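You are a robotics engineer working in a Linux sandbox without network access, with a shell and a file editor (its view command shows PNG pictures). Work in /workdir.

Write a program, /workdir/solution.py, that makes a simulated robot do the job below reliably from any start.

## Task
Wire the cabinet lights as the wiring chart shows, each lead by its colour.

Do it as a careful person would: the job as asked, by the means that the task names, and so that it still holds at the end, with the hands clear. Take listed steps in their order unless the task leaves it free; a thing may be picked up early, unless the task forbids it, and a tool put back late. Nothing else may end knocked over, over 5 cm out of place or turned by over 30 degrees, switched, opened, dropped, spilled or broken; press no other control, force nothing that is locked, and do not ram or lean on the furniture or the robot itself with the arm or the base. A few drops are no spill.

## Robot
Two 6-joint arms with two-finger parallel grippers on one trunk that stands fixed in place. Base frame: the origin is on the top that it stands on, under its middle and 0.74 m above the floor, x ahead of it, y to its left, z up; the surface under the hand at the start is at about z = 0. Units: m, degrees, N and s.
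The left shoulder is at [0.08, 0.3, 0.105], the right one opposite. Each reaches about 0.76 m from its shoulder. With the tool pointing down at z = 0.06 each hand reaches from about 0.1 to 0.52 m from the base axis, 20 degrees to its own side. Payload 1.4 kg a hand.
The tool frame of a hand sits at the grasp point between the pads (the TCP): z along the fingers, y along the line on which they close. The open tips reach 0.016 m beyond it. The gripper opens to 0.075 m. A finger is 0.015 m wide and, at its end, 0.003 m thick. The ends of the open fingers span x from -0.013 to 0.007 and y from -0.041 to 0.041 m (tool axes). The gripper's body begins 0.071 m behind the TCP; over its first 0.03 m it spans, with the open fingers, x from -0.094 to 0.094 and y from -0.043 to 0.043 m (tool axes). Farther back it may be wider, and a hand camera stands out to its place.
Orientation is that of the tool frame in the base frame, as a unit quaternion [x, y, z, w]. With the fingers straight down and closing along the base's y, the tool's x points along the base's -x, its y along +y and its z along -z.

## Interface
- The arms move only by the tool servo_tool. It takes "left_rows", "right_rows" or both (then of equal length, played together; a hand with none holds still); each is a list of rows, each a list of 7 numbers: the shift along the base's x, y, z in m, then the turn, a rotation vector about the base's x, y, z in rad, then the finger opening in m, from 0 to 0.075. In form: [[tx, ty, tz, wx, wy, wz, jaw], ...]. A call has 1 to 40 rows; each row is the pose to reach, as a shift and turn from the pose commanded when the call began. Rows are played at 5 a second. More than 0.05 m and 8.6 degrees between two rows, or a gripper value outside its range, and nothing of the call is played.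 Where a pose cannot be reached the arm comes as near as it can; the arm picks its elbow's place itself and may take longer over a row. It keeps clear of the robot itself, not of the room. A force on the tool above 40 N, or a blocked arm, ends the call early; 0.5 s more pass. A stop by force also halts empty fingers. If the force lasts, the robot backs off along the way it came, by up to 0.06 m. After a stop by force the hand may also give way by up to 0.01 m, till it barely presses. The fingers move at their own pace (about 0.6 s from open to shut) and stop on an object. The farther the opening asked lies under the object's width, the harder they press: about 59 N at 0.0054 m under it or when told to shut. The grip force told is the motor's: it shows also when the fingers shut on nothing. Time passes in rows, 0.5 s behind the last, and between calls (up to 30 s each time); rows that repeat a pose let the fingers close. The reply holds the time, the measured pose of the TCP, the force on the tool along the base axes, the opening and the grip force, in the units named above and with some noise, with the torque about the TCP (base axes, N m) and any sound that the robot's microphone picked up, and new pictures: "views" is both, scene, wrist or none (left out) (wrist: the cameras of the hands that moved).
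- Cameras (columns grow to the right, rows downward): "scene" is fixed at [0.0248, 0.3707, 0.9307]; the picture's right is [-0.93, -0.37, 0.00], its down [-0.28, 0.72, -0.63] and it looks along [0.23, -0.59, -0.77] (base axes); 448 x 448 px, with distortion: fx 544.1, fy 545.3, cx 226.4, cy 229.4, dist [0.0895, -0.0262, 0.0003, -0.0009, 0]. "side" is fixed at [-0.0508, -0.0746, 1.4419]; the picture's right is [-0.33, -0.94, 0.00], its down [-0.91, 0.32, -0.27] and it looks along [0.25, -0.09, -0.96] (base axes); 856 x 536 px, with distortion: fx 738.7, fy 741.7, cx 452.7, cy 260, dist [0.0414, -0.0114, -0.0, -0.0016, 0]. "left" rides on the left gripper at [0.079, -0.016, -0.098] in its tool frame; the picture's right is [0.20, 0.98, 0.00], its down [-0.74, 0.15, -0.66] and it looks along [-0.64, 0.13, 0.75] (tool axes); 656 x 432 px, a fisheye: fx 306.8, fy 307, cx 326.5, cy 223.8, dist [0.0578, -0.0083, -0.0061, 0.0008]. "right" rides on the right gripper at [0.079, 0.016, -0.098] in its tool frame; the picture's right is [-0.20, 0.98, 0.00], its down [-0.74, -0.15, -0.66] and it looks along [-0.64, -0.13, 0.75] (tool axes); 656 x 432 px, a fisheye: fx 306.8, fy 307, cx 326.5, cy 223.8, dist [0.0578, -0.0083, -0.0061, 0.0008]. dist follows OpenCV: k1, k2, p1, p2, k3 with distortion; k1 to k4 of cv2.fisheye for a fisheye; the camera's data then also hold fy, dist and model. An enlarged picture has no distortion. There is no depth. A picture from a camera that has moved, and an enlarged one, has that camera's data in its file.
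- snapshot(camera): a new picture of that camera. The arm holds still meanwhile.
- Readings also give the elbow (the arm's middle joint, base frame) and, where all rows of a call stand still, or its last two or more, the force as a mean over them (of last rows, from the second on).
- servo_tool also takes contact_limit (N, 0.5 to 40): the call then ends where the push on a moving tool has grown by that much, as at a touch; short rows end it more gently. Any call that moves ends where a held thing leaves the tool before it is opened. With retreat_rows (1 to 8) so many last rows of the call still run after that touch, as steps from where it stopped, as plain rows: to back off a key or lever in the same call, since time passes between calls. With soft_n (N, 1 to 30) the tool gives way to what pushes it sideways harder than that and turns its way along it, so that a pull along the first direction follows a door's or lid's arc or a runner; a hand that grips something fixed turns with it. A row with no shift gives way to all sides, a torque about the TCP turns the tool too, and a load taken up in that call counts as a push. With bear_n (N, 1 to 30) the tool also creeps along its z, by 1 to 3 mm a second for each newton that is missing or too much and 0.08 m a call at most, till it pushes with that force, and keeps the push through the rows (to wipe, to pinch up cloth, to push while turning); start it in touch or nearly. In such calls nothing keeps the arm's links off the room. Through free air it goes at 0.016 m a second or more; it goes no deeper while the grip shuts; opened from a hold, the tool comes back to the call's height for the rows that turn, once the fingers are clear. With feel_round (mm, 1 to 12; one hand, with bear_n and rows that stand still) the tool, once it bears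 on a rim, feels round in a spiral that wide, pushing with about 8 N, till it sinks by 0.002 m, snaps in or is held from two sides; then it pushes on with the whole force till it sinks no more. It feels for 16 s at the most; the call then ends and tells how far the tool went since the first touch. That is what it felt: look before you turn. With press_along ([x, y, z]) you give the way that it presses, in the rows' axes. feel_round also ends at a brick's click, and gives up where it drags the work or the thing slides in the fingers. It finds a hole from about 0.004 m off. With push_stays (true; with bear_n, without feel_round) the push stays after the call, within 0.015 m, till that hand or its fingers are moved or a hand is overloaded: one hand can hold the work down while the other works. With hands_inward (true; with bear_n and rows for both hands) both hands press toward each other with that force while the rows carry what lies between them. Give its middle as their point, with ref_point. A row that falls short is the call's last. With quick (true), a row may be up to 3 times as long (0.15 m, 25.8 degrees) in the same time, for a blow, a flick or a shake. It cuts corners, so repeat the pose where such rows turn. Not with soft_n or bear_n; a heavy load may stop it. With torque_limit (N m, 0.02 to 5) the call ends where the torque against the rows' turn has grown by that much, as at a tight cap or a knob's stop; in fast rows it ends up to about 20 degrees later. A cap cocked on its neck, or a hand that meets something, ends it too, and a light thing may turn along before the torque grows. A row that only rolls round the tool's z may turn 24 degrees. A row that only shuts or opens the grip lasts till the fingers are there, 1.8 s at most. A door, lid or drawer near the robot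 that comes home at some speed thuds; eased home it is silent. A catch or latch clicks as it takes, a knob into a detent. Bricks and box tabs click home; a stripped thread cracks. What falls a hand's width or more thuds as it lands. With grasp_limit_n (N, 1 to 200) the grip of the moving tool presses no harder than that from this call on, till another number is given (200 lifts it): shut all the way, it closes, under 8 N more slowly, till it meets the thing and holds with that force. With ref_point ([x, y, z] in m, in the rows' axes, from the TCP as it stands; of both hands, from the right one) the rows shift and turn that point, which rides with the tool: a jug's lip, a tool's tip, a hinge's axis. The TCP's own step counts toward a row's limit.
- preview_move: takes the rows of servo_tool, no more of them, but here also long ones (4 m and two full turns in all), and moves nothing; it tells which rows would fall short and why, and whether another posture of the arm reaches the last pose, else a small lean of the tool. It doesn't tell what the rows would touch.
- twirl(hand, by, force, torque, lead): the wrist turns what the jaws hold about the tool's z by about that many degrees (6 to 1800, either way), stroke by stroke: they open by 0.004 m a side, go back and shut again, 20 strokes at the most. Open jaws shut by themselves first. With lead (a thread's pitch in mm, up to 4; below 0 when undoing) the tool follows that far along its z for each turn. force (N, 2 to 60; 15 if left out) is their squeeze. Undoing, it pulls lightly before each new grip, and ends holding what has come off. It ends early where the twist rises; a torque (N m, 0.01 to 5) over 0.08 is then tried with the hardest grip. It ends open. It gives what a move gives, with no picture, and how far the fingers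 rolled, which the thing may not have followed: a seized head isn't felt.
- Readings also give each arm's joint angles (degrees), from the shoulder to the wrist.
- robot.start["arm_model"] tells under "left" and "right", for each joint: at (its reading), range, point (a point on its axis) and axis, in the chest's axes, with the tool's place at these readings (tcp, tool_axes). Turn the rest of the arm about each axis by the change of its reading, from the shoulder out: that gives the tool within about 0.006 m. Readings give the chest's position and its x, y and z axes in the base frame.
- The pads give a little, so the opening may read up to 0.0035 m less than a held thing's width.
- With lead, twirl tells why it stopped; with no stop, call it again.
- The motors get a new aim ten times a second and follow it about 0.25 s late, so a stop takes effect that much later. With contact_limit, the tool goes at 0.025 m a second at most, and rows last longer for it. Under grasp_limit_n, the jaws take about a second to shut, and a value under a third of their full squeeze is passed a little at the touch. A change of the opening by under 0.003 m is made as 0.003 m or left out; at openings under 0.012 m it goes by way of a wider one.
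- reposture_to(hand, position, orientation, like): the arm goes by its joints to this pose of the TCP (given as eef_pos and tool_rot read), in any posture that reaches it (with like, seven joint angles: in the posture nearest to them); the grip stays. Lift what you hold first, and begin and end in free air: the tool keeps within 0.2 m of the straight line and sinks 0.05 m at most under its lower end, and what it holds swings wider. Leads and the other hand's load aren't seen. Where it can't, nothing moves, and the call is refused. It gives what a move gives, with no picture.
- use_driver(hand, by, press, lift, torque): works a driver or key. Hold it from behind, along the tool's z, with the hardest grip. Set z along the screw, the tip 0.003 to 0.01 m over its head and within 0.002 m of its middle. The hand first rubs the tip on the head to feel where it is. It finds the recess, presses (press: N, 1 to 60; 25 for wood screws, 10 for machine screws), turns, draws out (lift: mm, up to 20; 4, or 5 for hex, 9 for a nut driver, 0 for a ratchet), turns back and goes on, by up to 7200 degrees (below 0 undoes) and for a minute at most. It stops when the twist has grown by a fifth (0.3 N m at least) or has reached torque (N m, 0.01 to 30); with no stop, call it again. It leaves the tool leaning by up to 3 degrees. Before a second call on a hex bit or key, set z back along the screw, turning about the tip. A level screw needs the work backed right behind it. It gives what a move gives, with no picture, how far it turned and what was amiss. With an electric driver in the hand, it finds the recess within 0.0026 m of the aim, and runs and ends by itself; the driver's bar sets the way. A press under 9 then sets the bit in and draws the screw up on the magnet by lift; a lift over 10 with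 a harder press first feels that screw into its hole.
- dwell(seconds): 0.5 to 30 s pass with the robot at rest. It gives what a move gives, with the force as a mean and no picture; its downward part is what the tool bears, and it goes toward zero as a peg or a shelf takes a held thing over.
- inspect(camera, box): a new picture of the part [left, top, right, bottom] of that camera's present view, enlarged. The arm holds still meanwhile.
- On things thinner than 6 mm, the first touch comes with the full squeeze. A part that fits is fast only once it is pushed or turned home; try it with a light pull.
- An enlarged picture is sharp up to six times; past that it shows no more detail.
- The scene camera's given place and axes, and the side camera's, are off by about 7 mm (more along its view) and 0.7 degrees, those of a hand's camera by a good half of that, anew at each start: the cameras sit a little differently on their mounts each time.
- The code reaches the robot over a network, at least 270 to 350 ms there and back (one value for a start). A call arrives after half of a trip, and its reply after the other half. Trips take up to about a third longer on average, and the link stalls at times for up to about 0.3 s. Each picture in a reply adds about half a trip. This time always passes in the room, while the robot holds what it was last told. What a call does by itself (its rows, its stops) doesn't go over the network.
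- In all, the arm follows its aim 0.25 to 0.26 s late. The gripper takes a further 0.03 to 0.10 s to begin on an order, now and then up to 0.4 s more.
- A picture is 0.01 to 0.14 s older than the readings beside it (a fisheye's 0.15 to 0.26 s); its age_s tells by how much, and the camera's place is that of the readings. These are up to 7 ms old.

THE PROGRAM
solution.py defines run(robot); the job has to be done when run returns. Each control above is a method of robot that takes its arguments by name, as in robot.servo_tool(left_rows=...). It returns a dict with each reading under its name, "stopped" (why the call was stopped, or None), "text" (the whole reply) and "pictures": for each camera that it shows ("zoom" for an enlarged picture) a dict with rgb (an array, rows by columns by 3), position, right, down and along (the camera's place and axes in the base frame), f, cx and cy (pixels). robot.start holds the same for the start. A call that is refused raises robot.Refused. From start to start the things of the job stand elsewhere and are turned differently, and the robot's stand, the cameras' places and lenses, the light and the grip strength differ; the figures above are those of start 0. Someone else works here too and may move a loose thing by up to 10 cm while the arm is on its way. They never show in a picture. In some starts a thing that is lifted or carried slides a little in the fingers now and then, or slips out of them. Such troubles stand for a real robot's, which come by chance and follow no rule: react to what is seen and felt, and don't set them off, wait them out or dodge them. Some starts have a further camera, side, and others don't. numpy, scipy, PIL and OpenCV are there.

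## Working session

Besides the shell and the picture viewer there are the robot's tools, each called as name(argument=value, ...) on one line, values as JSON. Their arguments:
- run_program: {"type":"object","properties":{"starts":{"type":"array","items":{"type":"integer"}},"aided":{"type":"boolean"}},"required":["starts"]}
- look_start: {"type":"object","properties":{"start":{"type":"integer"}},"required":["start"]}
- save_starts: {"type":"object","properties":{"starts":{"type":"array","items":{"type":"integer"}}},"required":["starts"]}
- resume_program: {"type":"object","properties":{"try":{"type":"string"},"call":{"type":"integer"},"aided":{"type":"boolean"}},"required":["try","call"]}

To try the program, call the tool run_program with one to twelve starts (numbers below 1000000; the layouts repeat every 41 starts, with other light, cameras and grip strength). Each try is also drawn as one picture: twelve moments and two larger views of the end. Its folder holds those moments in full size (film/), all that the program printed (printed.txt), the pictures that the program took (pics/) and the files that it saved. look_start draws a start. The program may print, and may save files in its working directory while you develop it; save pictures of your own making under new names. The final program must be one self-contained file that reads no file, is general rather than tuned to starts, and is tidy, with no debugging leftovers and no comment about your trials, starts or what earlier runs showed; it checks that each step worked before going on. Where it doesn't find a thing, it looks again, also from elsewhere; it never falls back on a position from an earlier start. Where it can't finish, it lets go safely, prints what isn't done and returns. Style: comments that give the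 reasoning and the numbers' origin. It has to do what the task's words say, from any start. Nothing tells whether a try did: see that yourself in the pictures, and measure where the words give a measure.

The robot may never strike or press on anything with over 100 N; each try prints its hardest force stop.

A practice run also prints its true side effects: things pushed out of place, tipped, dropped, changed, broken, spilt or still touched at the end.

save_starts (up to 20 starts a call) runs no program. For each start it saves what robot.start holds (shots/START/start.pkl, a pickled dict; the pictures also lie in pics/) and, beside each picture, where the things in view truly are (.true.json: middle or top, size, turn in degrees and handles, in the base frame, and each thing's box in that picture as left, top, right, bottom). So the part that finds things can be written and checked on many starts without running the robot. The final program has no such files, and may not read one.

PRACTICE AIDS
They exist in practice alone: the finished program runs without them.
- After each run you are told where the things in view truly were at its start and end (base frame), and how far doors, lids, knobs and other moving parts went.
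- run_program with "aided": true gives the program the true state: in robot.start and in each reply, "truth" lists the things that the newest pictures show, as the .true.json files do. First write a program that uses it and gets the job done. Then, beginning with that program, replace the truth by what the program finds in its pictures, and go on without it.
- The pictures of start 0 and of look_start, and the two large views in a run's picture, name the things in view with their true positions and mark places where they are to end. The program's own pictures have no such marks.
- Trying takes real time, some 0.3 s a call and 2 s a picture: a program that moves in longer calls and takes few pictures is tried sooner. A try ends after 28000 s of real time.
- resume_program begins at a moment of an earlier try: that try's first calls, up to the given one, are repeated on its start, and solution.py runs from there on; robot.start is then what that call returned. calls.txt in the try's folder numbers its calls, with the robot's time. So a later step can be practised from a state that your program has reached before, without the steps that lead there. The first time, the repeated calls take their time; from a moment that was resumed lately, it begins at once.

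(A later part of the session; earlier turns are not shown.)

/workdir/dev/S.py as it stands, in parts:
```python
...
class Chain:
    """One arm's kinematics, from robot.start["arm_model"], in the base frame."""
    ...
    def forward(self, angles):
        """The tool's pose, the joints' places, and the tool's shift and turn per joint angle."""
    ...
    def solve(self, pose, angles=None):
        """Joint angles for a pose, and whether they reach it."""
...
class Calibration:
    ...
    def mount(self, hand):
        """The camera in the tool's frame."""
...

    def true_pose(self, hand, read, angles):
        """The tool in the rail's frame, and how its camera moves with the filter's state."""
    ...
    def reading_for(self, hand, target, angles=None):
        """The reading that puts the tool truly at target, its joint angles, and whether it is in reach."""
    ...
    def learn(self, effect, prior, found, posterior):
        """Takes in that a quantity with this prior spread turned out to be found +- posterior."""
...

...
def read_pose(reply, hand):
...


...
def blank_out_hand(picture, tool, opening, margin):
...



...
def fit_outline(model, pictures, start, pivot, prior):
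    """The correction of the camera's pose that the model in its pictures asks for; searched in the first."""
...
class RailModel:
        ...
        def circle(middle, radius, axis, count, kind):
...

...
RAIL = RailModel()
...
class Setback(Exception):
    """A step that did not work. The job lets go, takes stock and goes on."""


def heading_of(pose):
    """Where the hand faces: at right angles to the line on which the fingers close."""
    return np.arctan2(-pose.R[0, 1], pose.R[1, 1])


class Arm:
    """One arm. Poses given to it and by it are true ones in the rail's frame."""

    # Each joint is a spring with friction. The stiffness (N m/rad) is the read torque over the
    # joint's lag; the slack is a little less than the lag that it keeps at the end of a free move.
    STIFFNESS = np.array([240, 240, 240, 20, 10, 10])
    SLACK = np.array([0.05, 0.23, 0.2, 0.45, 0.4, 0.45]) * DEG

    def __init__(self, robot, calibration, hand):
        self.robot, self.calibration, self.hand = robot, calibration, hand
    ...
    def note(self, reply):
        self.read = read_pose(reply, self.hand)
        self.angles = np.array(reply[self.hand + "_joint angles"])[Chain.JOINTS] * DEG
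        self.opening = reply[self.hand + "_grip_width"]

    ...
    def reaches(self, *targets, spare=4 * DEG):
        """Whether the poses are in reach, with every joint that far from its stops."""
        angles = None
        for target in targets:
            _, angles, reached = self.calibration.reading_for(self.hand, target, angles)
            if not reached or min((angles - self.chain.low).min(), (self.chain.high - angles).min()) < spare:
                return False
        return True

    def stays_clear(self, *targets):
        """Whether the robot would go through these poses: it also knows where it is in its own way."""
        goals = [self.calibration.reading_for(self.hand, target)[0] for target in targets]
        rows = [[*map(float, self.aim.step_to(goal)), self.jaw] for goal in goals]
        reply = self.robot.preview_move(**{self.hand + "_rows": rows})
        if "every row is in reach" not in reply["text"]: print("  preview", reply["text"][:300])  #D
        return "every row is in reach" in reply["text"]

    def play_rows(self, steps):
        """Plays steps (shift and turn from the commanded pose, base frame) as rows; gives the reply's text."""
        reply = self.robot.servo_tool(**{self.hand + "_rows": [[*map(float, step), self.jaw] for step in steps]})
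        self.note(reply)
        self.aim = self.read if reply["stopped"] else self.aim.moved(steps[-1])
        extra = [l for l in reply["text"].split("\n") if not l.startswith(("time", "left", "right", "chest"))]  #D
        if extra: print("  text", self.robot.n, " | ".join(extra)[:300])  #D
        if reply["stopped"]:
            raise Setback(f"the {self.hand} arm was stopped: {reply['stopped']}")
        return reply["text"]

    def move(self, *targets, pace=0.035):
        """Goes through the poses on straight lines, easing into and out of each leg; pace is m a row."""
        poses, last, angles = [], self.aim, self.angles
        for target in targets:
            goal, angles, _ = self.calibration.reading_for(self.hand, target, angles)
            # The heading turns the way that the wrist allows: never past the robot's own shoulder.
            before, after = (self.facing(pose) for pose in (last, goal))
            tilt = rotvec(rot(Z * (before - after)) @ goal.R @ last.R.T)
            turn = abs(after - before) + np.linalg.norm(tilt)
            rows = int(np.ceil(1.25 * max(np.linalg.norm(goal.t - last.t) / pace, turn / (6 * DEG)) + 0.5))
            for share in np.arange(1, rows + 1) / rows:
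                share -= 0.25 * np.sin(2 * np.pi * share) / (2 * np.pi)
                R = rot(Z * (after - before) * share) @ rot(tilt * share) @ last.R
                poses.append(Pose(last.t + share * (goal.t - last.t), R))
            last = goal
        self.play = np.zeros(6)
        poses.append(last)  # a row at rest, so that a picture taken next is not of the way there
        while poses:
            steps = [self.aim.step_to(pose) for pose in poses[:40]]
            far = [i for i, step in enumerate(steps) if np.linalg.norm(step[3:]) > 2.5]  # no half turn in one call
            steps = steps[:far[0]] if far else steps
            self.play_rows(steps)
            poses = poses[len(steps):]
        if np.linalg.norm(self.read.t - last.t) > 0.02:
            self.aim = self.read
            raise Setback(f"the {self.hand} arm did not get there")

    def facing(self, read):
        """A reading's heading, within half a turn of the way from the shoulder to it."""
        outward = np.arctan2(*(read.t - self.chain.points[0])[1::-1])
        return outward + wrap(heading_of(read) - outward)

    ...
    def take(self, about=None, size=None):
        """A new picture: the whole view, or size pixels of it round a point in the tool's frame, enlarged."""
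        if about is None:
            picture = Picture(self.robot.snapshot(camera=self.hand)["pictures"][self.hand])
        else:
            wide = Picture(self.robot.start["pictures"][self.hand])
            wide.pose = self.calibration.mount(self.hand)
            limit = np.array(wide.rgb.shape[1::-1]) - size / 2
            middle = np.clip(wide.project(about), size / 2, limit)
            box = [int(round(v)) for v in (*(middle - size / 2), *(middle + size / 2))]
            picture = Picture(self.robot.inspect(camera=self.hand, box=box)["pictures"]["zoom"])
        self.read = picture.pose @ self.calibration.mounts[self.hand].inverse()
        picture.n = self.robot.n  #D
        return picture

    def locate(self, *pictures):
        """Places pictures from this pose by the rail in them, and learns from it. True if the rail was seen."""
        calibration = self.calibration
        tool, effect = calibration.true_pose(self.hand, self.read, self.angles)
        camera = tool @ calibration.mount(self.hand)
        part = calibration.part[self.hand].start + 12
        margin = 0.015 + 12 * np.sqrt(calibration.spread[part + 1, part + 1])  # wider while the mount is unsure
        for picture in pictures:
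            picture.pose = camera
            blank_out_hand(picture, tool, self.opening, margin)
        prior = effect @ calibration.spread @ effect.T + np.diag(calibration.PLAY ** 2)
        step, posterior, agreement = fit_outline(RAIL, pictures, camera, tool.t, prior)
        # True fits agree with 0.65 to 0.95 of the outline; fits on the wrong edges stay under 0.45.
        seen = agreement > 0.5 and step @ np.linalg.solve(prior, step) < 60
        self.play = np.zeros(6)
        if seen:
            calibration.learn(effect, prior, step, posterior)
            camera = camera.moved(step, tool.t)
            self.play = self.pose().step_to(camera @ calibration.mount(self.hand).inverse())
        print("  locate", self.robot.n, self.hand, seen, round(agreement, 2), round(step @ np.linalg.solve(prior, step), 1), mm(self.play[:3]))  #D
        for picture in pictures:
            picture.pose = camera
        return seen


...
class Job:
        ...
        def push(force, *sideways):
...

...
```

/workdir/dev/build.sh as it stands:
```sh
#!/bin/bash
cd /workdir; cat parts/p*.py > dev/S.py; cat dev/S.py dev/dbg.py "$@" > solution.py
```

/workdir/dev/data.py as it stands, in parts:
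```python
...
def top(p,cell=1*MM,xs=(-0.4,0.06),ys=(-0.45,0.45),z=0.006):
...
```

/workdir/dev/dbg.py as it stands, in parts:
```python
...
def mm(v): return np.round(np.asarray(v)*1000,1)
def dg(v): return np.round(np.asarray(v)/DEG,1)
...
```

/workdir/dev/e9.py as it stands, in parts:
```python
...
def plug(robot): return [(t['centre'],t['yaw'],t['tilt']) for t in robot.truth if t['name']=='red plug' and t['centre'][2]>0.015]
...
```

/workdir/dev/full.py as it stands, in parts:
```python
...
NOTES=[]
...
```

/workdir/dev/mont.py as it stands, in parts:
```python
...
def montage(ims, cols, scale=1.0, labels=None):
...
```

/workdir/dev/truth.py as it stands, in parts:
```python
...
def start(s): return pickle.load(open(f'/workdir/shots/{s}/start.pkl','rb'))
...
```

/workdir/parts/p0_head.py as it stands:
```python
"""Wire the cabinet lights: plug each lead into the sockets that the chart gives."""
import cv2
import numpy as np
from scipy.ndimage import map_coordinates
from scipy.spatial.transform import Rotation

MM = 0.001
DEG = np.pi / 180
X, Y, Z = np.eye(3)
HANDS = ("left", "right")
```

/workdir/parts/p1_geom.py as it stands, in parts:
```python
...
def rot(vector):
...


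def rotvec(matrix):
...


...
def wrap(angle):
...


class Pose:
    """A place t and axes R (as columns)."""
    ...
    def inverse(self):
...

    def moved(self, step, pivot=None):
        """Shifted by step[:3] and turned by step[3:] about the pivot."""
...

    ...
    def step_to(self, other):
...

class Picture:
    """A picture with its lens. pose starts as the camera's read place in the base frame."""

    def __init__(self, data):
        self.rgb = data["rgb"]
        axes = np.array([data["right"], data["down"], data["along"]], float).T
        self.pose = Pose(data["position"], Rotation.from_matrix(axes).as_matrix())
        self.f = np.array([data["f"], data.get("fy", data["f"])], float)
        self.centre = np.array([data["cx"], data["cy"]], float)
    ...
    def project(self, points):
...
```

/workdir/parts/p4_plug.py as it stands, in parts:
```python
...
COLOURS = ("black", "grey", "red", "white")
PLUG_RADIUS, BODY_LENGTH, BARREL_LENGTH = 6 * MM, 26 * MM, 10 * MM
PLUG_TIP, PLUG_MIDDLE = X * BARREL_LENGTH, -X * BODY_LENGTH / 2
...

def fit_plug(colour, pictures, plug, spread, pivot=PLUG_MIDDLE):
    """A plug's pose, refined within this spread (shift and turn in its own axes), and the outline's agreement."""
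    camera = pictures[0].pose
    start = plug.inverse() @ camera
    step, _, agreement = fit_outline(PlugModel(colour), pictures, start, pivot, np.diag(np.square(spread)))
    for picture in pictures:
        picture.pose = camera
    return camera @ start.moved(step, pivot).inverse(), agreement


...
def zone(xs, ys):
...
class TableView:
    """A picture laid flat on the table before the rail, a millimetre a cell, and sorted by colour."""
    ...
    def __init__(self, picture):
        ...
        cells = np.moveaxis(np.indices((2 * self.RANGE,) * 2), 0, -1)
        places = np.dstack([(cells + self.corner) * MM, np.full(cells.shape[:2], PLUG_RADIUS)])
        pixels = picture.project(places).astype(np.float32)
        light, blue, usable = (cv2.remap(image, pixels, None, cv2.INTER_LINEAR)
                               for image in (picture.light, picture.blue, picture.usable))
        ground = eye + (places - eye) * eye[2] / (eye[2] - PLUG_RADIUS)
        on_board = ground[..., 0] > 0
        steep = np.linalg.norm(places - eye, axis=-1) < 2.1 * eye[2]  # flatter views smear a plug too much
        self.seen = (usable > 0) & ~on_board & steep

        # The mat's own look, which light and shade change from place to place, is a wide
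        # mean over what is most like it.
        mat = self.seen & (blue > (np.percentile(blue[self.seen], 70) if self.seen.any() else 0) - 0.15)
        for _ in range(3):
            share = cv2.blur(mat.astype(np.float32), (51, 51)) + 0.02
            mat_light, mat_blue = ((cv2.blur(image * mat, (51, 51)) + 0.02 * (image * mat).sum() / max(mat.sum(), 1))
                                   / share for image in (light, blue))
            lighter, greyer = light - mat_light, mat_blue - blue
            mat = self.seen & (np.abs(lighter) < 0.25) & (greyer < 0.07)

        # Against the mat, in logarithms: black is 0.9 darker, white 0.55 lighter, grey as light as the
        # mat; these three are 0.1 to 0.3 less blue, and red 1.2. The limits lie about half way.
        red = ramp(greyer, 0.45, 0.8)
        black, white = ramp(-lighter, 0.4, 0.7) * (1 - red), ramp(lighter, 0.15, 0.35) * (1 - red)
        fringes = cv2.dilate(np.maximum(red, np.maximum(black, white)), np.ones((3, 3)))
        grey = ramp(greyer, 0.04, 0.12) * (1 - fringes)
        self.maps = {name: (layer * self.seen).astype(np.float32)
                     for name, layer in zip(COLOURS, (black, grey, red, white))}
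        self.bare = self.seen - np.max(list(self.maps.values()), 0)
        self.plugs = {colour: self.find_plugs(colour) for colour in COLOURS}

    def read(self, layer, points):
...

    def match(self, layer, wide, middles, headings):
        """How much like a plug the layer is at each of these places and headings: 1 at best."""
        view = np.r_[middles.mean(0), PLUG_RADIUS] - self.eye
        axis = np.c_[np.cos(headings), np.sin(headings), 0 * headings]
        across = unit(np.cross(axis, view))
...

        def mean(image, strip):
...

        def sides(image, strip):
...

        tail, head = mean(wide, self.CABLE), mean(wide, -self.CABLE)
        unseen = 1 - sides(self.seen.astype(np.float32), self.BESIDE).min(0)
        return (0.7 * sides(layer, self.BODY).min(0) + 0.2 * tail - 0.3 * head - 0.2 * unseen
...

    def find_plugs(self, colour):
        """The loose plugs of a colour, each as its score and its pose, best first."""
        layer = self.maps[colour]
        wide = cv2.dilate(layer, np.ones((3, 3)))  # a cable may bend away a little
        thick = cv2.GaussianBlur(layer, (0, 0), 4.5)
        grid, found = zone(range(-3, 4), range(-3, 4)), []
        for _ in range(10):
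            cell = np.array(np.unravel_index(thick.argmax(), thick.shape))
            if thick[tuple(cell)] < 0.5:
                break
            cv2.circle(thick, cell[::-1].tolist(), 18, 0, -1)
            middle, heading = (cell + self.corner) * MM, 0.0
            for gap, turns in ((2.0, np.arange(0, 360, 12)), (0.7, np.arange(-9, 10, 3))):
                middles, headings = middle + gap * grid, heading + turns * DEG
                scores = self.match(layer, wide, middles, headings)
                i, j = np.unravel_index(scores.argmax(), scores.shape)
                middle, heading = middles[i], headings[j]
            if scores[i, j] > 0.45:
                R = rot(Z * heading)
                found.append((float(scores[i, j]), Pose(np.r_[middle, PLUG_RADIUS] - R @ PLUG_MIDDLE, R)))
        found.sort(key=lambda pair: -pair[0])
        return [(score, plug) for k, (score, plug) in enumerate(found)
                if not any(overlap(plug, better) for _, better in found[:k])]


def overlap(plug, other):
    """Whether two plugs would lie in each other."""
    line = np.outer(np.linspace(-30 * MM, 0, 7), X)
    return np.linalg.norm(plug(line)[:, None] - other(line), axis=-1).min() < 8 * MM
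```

```bash
cd /workdir && cp -r parts dev/parts_019 && cat > parts/p6_arm.py <<'E'


# ---------------------------------------------------------------------------
# Moving and looking
# ---------------------------------------------------------------------------

class Setback(Exception):
    """A step that did not work. The job lets go, takes stock and goes on."""


def heading_of(pose):
    """Where the hand faces: at right angles to the line on which the fingers close."""
    return np.arctan2(-pose.R[0, 1], pose.R[1, 1])


def joint_turns(jacobian, step):
    """The joint turns that make a small step of the tool."""
    weight = np.array([1, 1, 1, 0.2, 0.2, 0.2])
    jacobian = weight[:, None] * jacobian
    return np.linalg.solve(jacobian.T @ jacobian + 1e-6 * np.eye(6), jacobian.T @ (weight * step))


class Arm:
    """One arm. Poses given to it and by it are true ones in the rail's frame."""

    # Each joint is a spring with friction. The stiffness (N m/rad) is the read torque over the
    # joint's lag; the slack is a little less than the lag that it keeps at the end of a free move.
    STIFFNESS = np.array([240, 240, 240, 20, 10, 10])
    SLACK = np.array([0.05, 0.23, 0.2, 0.5, 0.42, 0.47]) * DEG

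    def __init__(self, robot, calibration, hand):
        self.robot, self.calibration, self.hand = robot, calibration, hand
        self.chain = calibration.chains[hand]
        self.note(robot.start)
        self.aim = self.read  # the pose last commanded, from which rows count
        self.jaw = self.opening
        self.play = np.zeros(6)  # what the last look showed beyond the calibration
        self.heard = ""

    def call(self, control, **arguments):
        try:
            reply = getattr(self.robot, control)(**arguments)
        except self.robot.Refused as refusal:
            raise Setback(f"the robot refused a step: {refusal}") from refusal
        self.heard += f" {reply.get('heard', '')}"
        extra = [l for l in reply["text"].split("\n") if not l.startswith(("time", "left", "right", "chest"))]  #D
        if extra and (control == "servo_tool" or reply.get("heard")): print("  text", self.robot.n, " | ".join(extra)[:200])  #D
        return reply

    def note(self, reply):
        self.read = read_pose(reply, self.hand)
        self.angles = np.array(reply[self.hand + "_joint angles"])[Chain.JOINTS] * DEG
        self.opening = reply[self.hand + "_grip_width"]

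    def pose(self):
        return self.calibration.true_pose(self.hand, self.read, self.angles)[0].moved(self.play)

    def shoulder(self):
        return self.calibration.rail().inverse()(self.chain.points[0])

    def reaches(self, *targets, spare=4 * DEG):
        """Whether the poses are in reach, with every joint that far from its stops."""
        angles = None
        for target in targets:
            _, angles, reached = self.calibration.reading_for(self.hand, target, angles)
            if not reached or min((angles - self.chain.low).min(), (self.chain.high - angles).min()) < spare:
                return False
        return True

    def stays_clear(self, *targets):
        """Whether the robot would go through these poses: it also knows where it is in its own way."""
        goals = [self.calibration.reading_for(self.hand, target)[0] for target in targets]
        rows = [[*map(float, self.aim.step_to(goal)), self.jaw] for goal in goals]
        text = self.call("preview_move", **{self.hand + "_rows": rows})["text"]
        if "every row is in reach" not in text: print("  preview", self.robot.n, text[:160].replace("\n", " "))  #D
        return "every row is in reach" in text

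    def play_rows(self, steps):
        """Plays steps (shift and turn from the commanded pose, base frame) as rows."""
        reply = self.call("servo_tool", **{self.hand + "_rows": [[*map(float, step), self.jaw] for step in steps]})
        self.note(reply)
        self.aim = self.read if reply["stopped"] else self.aim.moved(steps[-1])
        if reply["stopped"]:
            raise Setback(f"the {self.hand} arm was stopped: {reply['stopped']}")

    def mend_aim(self):
        """The commanded pose is never told, and counting steps drifts; but in free air it is within the slack."""
        jacobian = self.chain.forward(self.angles)[2]
        lag = joint_turns(jacobian, self.read.step_to(self.aim))
        self.aim = self.read.moved(jacobian @ np.clip(lag, -self.SLACK, self.SLACK))

    def move(self, *targets, pace=0.035):
        """Goes through the poses in free air, on straight lines; pace is m a row."""
        goals, angles = [], self.angles
        for target in targets:
            goal, angles, _ = self.calibration.reading_for(self.hand, target, angles)
            goals.append(goal)
        self.play = np.zeros(6)
        for _ in range(2):
            poses = self.path(goals, pace)
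            while poses:
                steps = [self.aim.step_to(pose) for pose in poses[:40]]
                far = [i for i, step in enumerate(steps) if np.linalg.norm(step[3:]) > 2.5]  # no half turn in one call
                steps = steps[:far[0]] if far else steps
                self.play_rows(steps)
                poses = poses[len(steps):]
            self.mend_aim()
            goals, miss = goals[-1:], self.read.step_to(goals[-1])
            if np.linalg.norm(miss[:3]) < 7 * MM and np.linalg.norm(miss[3:]) < 3 * DEG:  # twice the slack
                return
            print("  missed", self.robot.n, mm(miss[:3]), dg(miss[3:]))  #D
        raise Setback(f"the {self.hand} arm did not get there")

    def path(self, goals, pace):
        """Readings along the way to these readings, easing into and out of each leg."""
        poses, last = [], self.aim
        for goal in goals:
            # The heading turns the way that the wrist allows: never past the robot's own shoulder.
            before, after = self.facing(last), self.facing(goal)
            tilt = rotvec(rot(Z * (before - after)) @ goal.R @ last.R.T)
            turn = abs(after - before) + np.linalg.norm(tilt)
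            rows = int(np.ceil(1.25 * max(np.linalg.norm(goal.t - last.t) / pace, turn / (6 * DEG)) + 0.5))
            for share in np.arange(1, rows + 1) / rows:
                share -= 0.25 * np.sin(2 * np.pi * share) / (2 * np.pi)
                R = rot(Z * (after - before) * share) @ rot(tilt * share) @ last.R
                poses.append(Pose(last.t + share * (goal.t - last.t), R))
            last = goal
        return poses + [last] * 2  # rows at rest, so that a picture taken next is not of the way there

    def facing(self, read):
        """A reading's heading, within half a turn of the way from the shoulder to it."""
        outward = np.arctan2(*(read.t - self.chain.points[0])[1::-1])
        return outward + wrap(heading_of(read) - outward)

    def guide(self, *targets, push=np.zeros(3), point=np.zeros(3), rows=2):
        """Goes through near poses while pushing (N) with a point of the tool.

        Each joint is told to go past its goal by its slack and by what it will yield under the
        push. Pushing by a plain shift would instead bend the soft wrist back and tilt the hand.
        """
        rail, here, steps = self.calibration.rail().R, self.pose(), [np.zeros(6)]
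        tool, _, jacobian = self.chain.forward(self.angles)
        load = jacobian.T @ np.r_[rail @ push, np.cross(tool.R @ point, rail @ push)]
        last = np.zeros(6)
        for target in targets:
            step = (here.step_to(target).reshape(2, 3) @ rail.T).ravel()
            turns = joint_turns(jacobian, step)
            beyond = np.clip(3 * (turns - last), -self.SLACK, self.SLACK) + load / self.STIFFNESS
            begin, end = steps[-1], self.aim.step_to(self.read.moved(step + jacobian @ beyond))
            count = int(max(rows, np.linalg.norm((end - begin)[:3]) / 0.01, np.linalg.norm((end - begin)[3:]) / 0.07))
            steps += [begin + (end - begin) * (i + 1) / count for i in range(count)]
            last = turns
        self.play_rows(steps[1:] + steps[-1:] * 2)

    def settle(self, target, point, within):
        """Brings a point of the tool to where it is at the near target, within so much along each axis."""
        for count in range(6):
            pose = self.pose()
            shift, turn = target(point) - pose(point), pose.step_to(target)[3:]
            turn = turn * (np.linalg.norm(turn) > 1.2 * DEG)  # a smaller one is within the wrist's slack
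            if count == 5 or (np.all(np.abs(shift) < within) and not turn.any()):
                break
            self.guide(pose.moved(np.r_[shift, turn], pose(point)), rows=1 + int(np.linalg.norm(shift) / (3 * MM)))
        print("  settle", count, mm(shift), dg(pose.step_to(target)[3:]))  #D
        if np.linalg.norm(shift) > 3.5 * MM:
            raise Setback(f"something is in the {self.hand} hand's way")

    def set_jaw(self, opening):
        self.jaw = opening
        self.play_rows([np.zeros(6)])

    def take(self, about=None, size=None):
        """A new picture: the whole view, or size pixels of it round a point in the tool's frame, enlarged."""
        if about is None:
            picture = Picture(self.call("snapshot", camera=self.hand)["pictures"][self.hand])
        else:
            wide = Picture(self.robot.start["pictures"][self.hand])
            wide.pose = self.calibration.mount(self.hand)
            limit = np.array(wide.rgb.shape[1::-1]) - size / 2
            middle = np.clip(wide.project(about), size / 2, limit)
            box = [int(round(v)) for v in (*(middle - size / 2), *(middle + size / 2))]
            picture = Picture(self.call("inspect", camera=self.hand, box=box)["pictures"]["zoom"])
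        self.read = picture.pose @ self.calibration.mounts[self.hand].inverse()
        picture.n = self.robot.n  #D
        return picture

    def sight(self, pictures, play):
        """Places pictures from this pose by the rail in them. Gives what the calibration can learn from, or None."""
        calibration = self.calibration
        tool, effect = calibration.true_pose(self.hand, self.read, self.angles)
        camera = tool @ calibration.mount(self.hand)
        part = calibration.part[self.hand].start + 12
        margin = 0.015 + 12 * np.sqrt(calibration.spread[part + 1, part + 1])  # wider while the mount is unsure
        for picture in pictures:
            picture.pose = camera
            blank_out_hand(picture, tool, self.opening, margin)
        prior = effect @ calibration.spread @ effect.T + np.diag(play ** 2)
        step, posterior, agreement = fit_outline(RAIL, pictures, camera, tool.t, prior)
        # True fits agree with 0.65 to 0.95 of the outline; fits on the wrong edges stay under 0.45.
        seen = agreement > 0.5 and step @ np.linalg.solve(prior, step) < 60
        if not seen: print("  UNSEEN", self.robot.n, self.hand, round(agreement, 2), round(step @ np.linalg.solve(prior, step), 1))  #D
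        for picture in pictures:
            picture.pose = camera.moved(step, tool.t) if seen else camera
        return (effect, prior, step, posterior) if seen else None

    def locate(self, *pictures):
        """Places pictures from this pose by the rail in them, and learns from it. True if the rail was seen."""
        lesson = self.sight(pictures, self.calibration.PLAY)
        self.play = np.zeros(6)
        if lesson:
            self.calibration.learn(*lesson)
            self.play = self.pose().step_to(pictures[0].pose @ self.calibration.mount(self.hand).inverse())
        return bool(lesson)

    def pose_under_load(self):
        """The true pose, from a picture: under a push the links bend by 0.3 mm a newton, which no reading shows."""
        picture = self.take()
        if not self.sight([picture], np.array([3 * MM, 1.5 * MM, 1.5 * MM] + [0.7 * DEG] * 3)):
            raise Setback("the rail is not to be seen")
        return picture.pose @ self.calibration.mount(self.hand).inverse()
E
python - <<'E'
f='/workdir/parts/p4_plug.py'; s=open(f).read()
old=s[s.index('    def find_plugs(self, colour):'):]
new='''    def find_plugs(self, colour):
        """The loose plugs of a colour, best first."""
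        layer = self.maps[colour]
        wide = cv2.dilate(layer, np.ones((3, 3)))  # a cable may bend away a little
        thick = cv2.GaussianBlur(layer, (0, 0), 4.5)
        grid, found = zone(range(-3, 4), range(-3, 4)), []
        for _ in range(10):
            cell = np.array(np.unravel_index(thick.argmax(), thick.shape))
            if thick[tuple(cell)] < 0.5:
                break
            cv2.circle(thick, cell[::-1].tolist(), 18, 0, -1)
            middle, heading = (cell + self.corner) * MM, 0.0
            for gap, turns in ((2.0, np.arange(0, 360, 12)), (0.7, np.arange(-9, 10, 3))):
                middles, headings = middle + gap * grid, heading + turns * DEG
                scores = self.match(layer, wide, middles, headings)
                i, j = np.unravel_index(scores.argmax(), scores.shape)
                middle, heading = middles[i], headings[j]
            if scores[i, j] > 0.45:
                found.append(Sighting(colour, float(scores[i, j]), lying(middle, heading), self))
        return distinct(sorted(found, key=lambda sighting: -sighting.score))

    def trace(self, colour, plug):
        """Frames on the table along a plug's cable, 5 mm apart, with x toward the plug."""
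        point, heading, frames = plug(-36 * MM * X), heading_of(plug), []
        turns, ahead = np.arange(-24, 25, 6) * DEG, np.array([2.5, 5, 7.5, 10])[:, None, None] * MM
        for _ in range(20):
            ways = -np.c_[np.cos(heading + turns), np.sin(heading + turns), 0 * turns]
            scores = self.read(self.maps[colour], point + ahead * ways).mean(0) - 0.2 * np.abs(turns)
            if scores.max() < 0.3:
                break
            point, heading = point + 5 * MM * ways[scores.argmax()], heading + turns[scores.argmax()]
            frames.append(Pose(point * [1, 1, 0], rot(Z * heading)))
        return frames


Sighting = namedtuple("Sighting", "colour score pose view")


def lying(middle, heading):
    """The pose of a plug on the table."""
    R = rot(Z * heading)
    return Pose(np.r_[middle[:2], PLUG_RADIUS] - R @ PLUG_MIDDLE, R)


def overlap(plug, other):
    """Whether two plugs would lie in each other."""
    line = np.outer(np.linspace(-30 * MM, 0, 7), X)
    return np.linalg.norm(plug(line)[:, None] - other(line), axis=-1).min() < 8 * MM


def distinct(sightings):
    """The first sighting of each plug."""
    return [one for k, one in enumerate(sightings) if not any(overlap(one.pose, other.pose) for other in sightings[:k])]
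'''
open(f,'w').write(s.replace(old,new))
f='/workdir/parts/p0_head.py'; s=open(f).read()
open(f,'w').write(s.replace('import cv2\n','from collections import namedtuple\n\nimport cv2\n'))
f='/workdir/parts/p6_arm.py'; s=open(f).read()
h='''def heading_of(pose):
    """Where the hand faces: at right angles to the line on which the fingers close."""
    return np.arctan2(-pose.R[0, 1], pose.R[1, 1])


'''
open(f,'w').write(s.replace(h,''))
f='/workdir/parts/p1_geom.py'; s=open(f).read()
open(f,'w').write(s.replace('class Picture:','''def heading_of(pose):
    """Where a hand or a plug faces: at right angles to its y axis."""
    return np.arctan2(-pose.R[0, 1], pose.R[1, 1])


class Picture:'''))
E
bash dev/build.sh dev/full.py
cat > dev/t27.py <<'E'
from data import *
from mont import montage
import sys
Zn=np.c_[zone(range(-27,-1,2),(-19,-17,-15,-13,-11,11,13,15,17,19)),np.zeros(130)]
rows=[]
for r,n,ps,tool,T in load(sys.argv[1],('survey','check')):
    p=ps[0]; V=TableView(p)
    for c in COLOURS:
        for s in V.plugs[c]:
            if s.score<0.66 or not any(cc==c and overlap(P,s.pose) for cc,P in T): continue
            z=s.pose(Zn); 
            if V.read(V.seen.astype(np.float32),z).min()<0.9: continue
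            cl=1-V.read(V.bare,z).mean(); x,y=s.pose(PLUG_MIDDLE)[:2]
            im=top(p,0.8*MM,(x-0.08,x+0.0399),(y-0.06,y+0.0599)).copy()
            for f in V.trace(c,s.pose): cv2.circle(im,(int((f.t[1]-y+0.06)/0.0008),int((f.t[0]-x+0.08)/0.0008)),1,(0,255,0),-1)
            rows.append((cl,im[::-1,::-1,::-1].copy()))
rows.sort(key=lambda t:t[0]); print(len(rows),np.round(np.percentile([t[0] for t in rows],range(0,101,10)),3))
rows=[t for t in rows if t[0]>0.01]
k=np.linspace(0,len(rows)-1,40).astype(int)
cv2.imwrite('dev/m.png',montage([rows[i][1] for i in k],10,1,[f'{rows[i][0]:.2f}' for i in k]))
E
python dev/t27.py '019*'
```

```text
175 [0.   0.   0.   0.   0.   0.01 0.03 0.07 0.12 0.18 0.4 ]
```

View /workdir/dev/m.png

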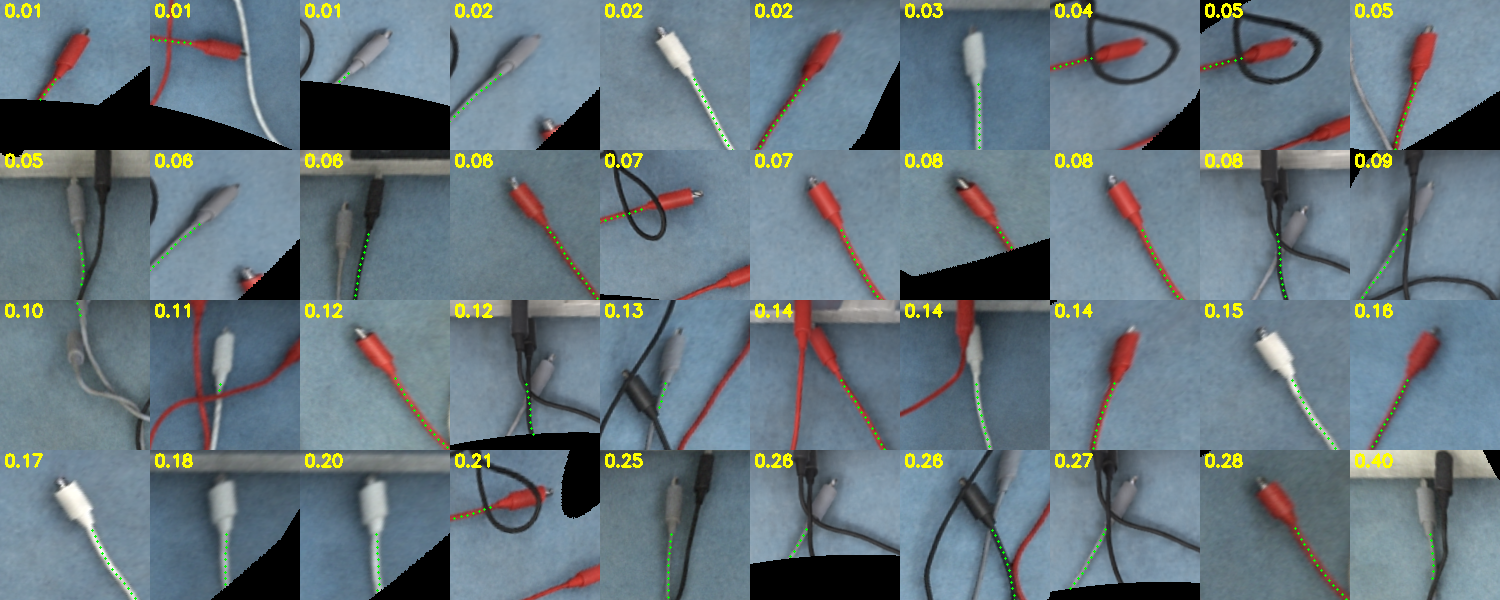

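```bash
cd /workdir && python - <<'E'
f='/workdir/parts/p4_plug.py'; s=open(f).read()
s=s.replace('''        self.bare = self.seen - np.max(list(self.maps.values()), 0)
''','''        glow = cv2.dilate(red, np.ones((15, 15)))  # red things tint the mat beside them
        self.covered = np.max([red, black, white, grey * (1 - glow)], 0) * self.seen
''')
s=s.replace("        self.seen = (usable > 0) & ~on_board & steep\n","        seen = (usable > 0) & ~on_board & steep\n        self.seen = seen.astype(np.float32)\n")
s=s.replace("mat = self.seen & (blue > (np.percentile(blue[self.seen], 70) if self.seen.any() else 0) - 0.15)","mat = seen & (blue > (np.percentile(blue[seen], 70) if seen.any() else 0) - 0.15)")
s=s.replace("mat = self.seen & (np.abs","mat = seen & (np.abs")
s=s.replace("sides(self.seen.astype(np.float32), self.BESIDE)","sides(self.seen, self.BESIDE)")
s=s.replace('''    def match(self, layer''','''    def slant(self, point):
        """How flat the line of sight to a point on the table is: 1 from straight above, 2 at 60 degrees."""
        return np.linalg.norm(point - self.eye) / self.eye[2]

    def beside(self, frame, radius, reach):
        """The covered share of the strips on both sides of a round thing that lies along a frame's x."""
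        sight = frame.inverse()(self.eye)
        edge = radius * np.hypot(1, sight[1] / sight[2]) + 3.5 * MM  # seen aslant it is wider, and blurred
        ys = np.linspace(edge, max(reach, edge + 3 * MM), 4) / MM
        points = frame(np.c_[zone(range(-12, 13, 2), np.r_[ys, -ys]), np.zeros(104)])
        seen = self.read(self.seen, points).mean()
        return self.read(self.covered, points).mean() / max(seen, 0.01), seen

    def match(self, layer''')
open(f,'w').write(s)
E
bash dev/build.sh dev/full.py
sed -i 's/z=s.pose(Zn); /cl,seen=V.beside(s.pose@Pose(PLUG_MIDDLE,np.eye(3)),6*MM,19*MM)/; s/if V.read(V.seen.astype(np.float32),z).min()<0.9: continue/if seen<0.7 or V.slant(s.pose.t)>1.7: continue/; s/cl=1-V.read(V.bare,z).mean(); x,y/x,y/' dev/t27.py; python dev/t27.py '019*'
```

```text
193 [0.   0.   0.   0.   0.   0.   0.02 0.05 0.07 0.14 0.41]
```

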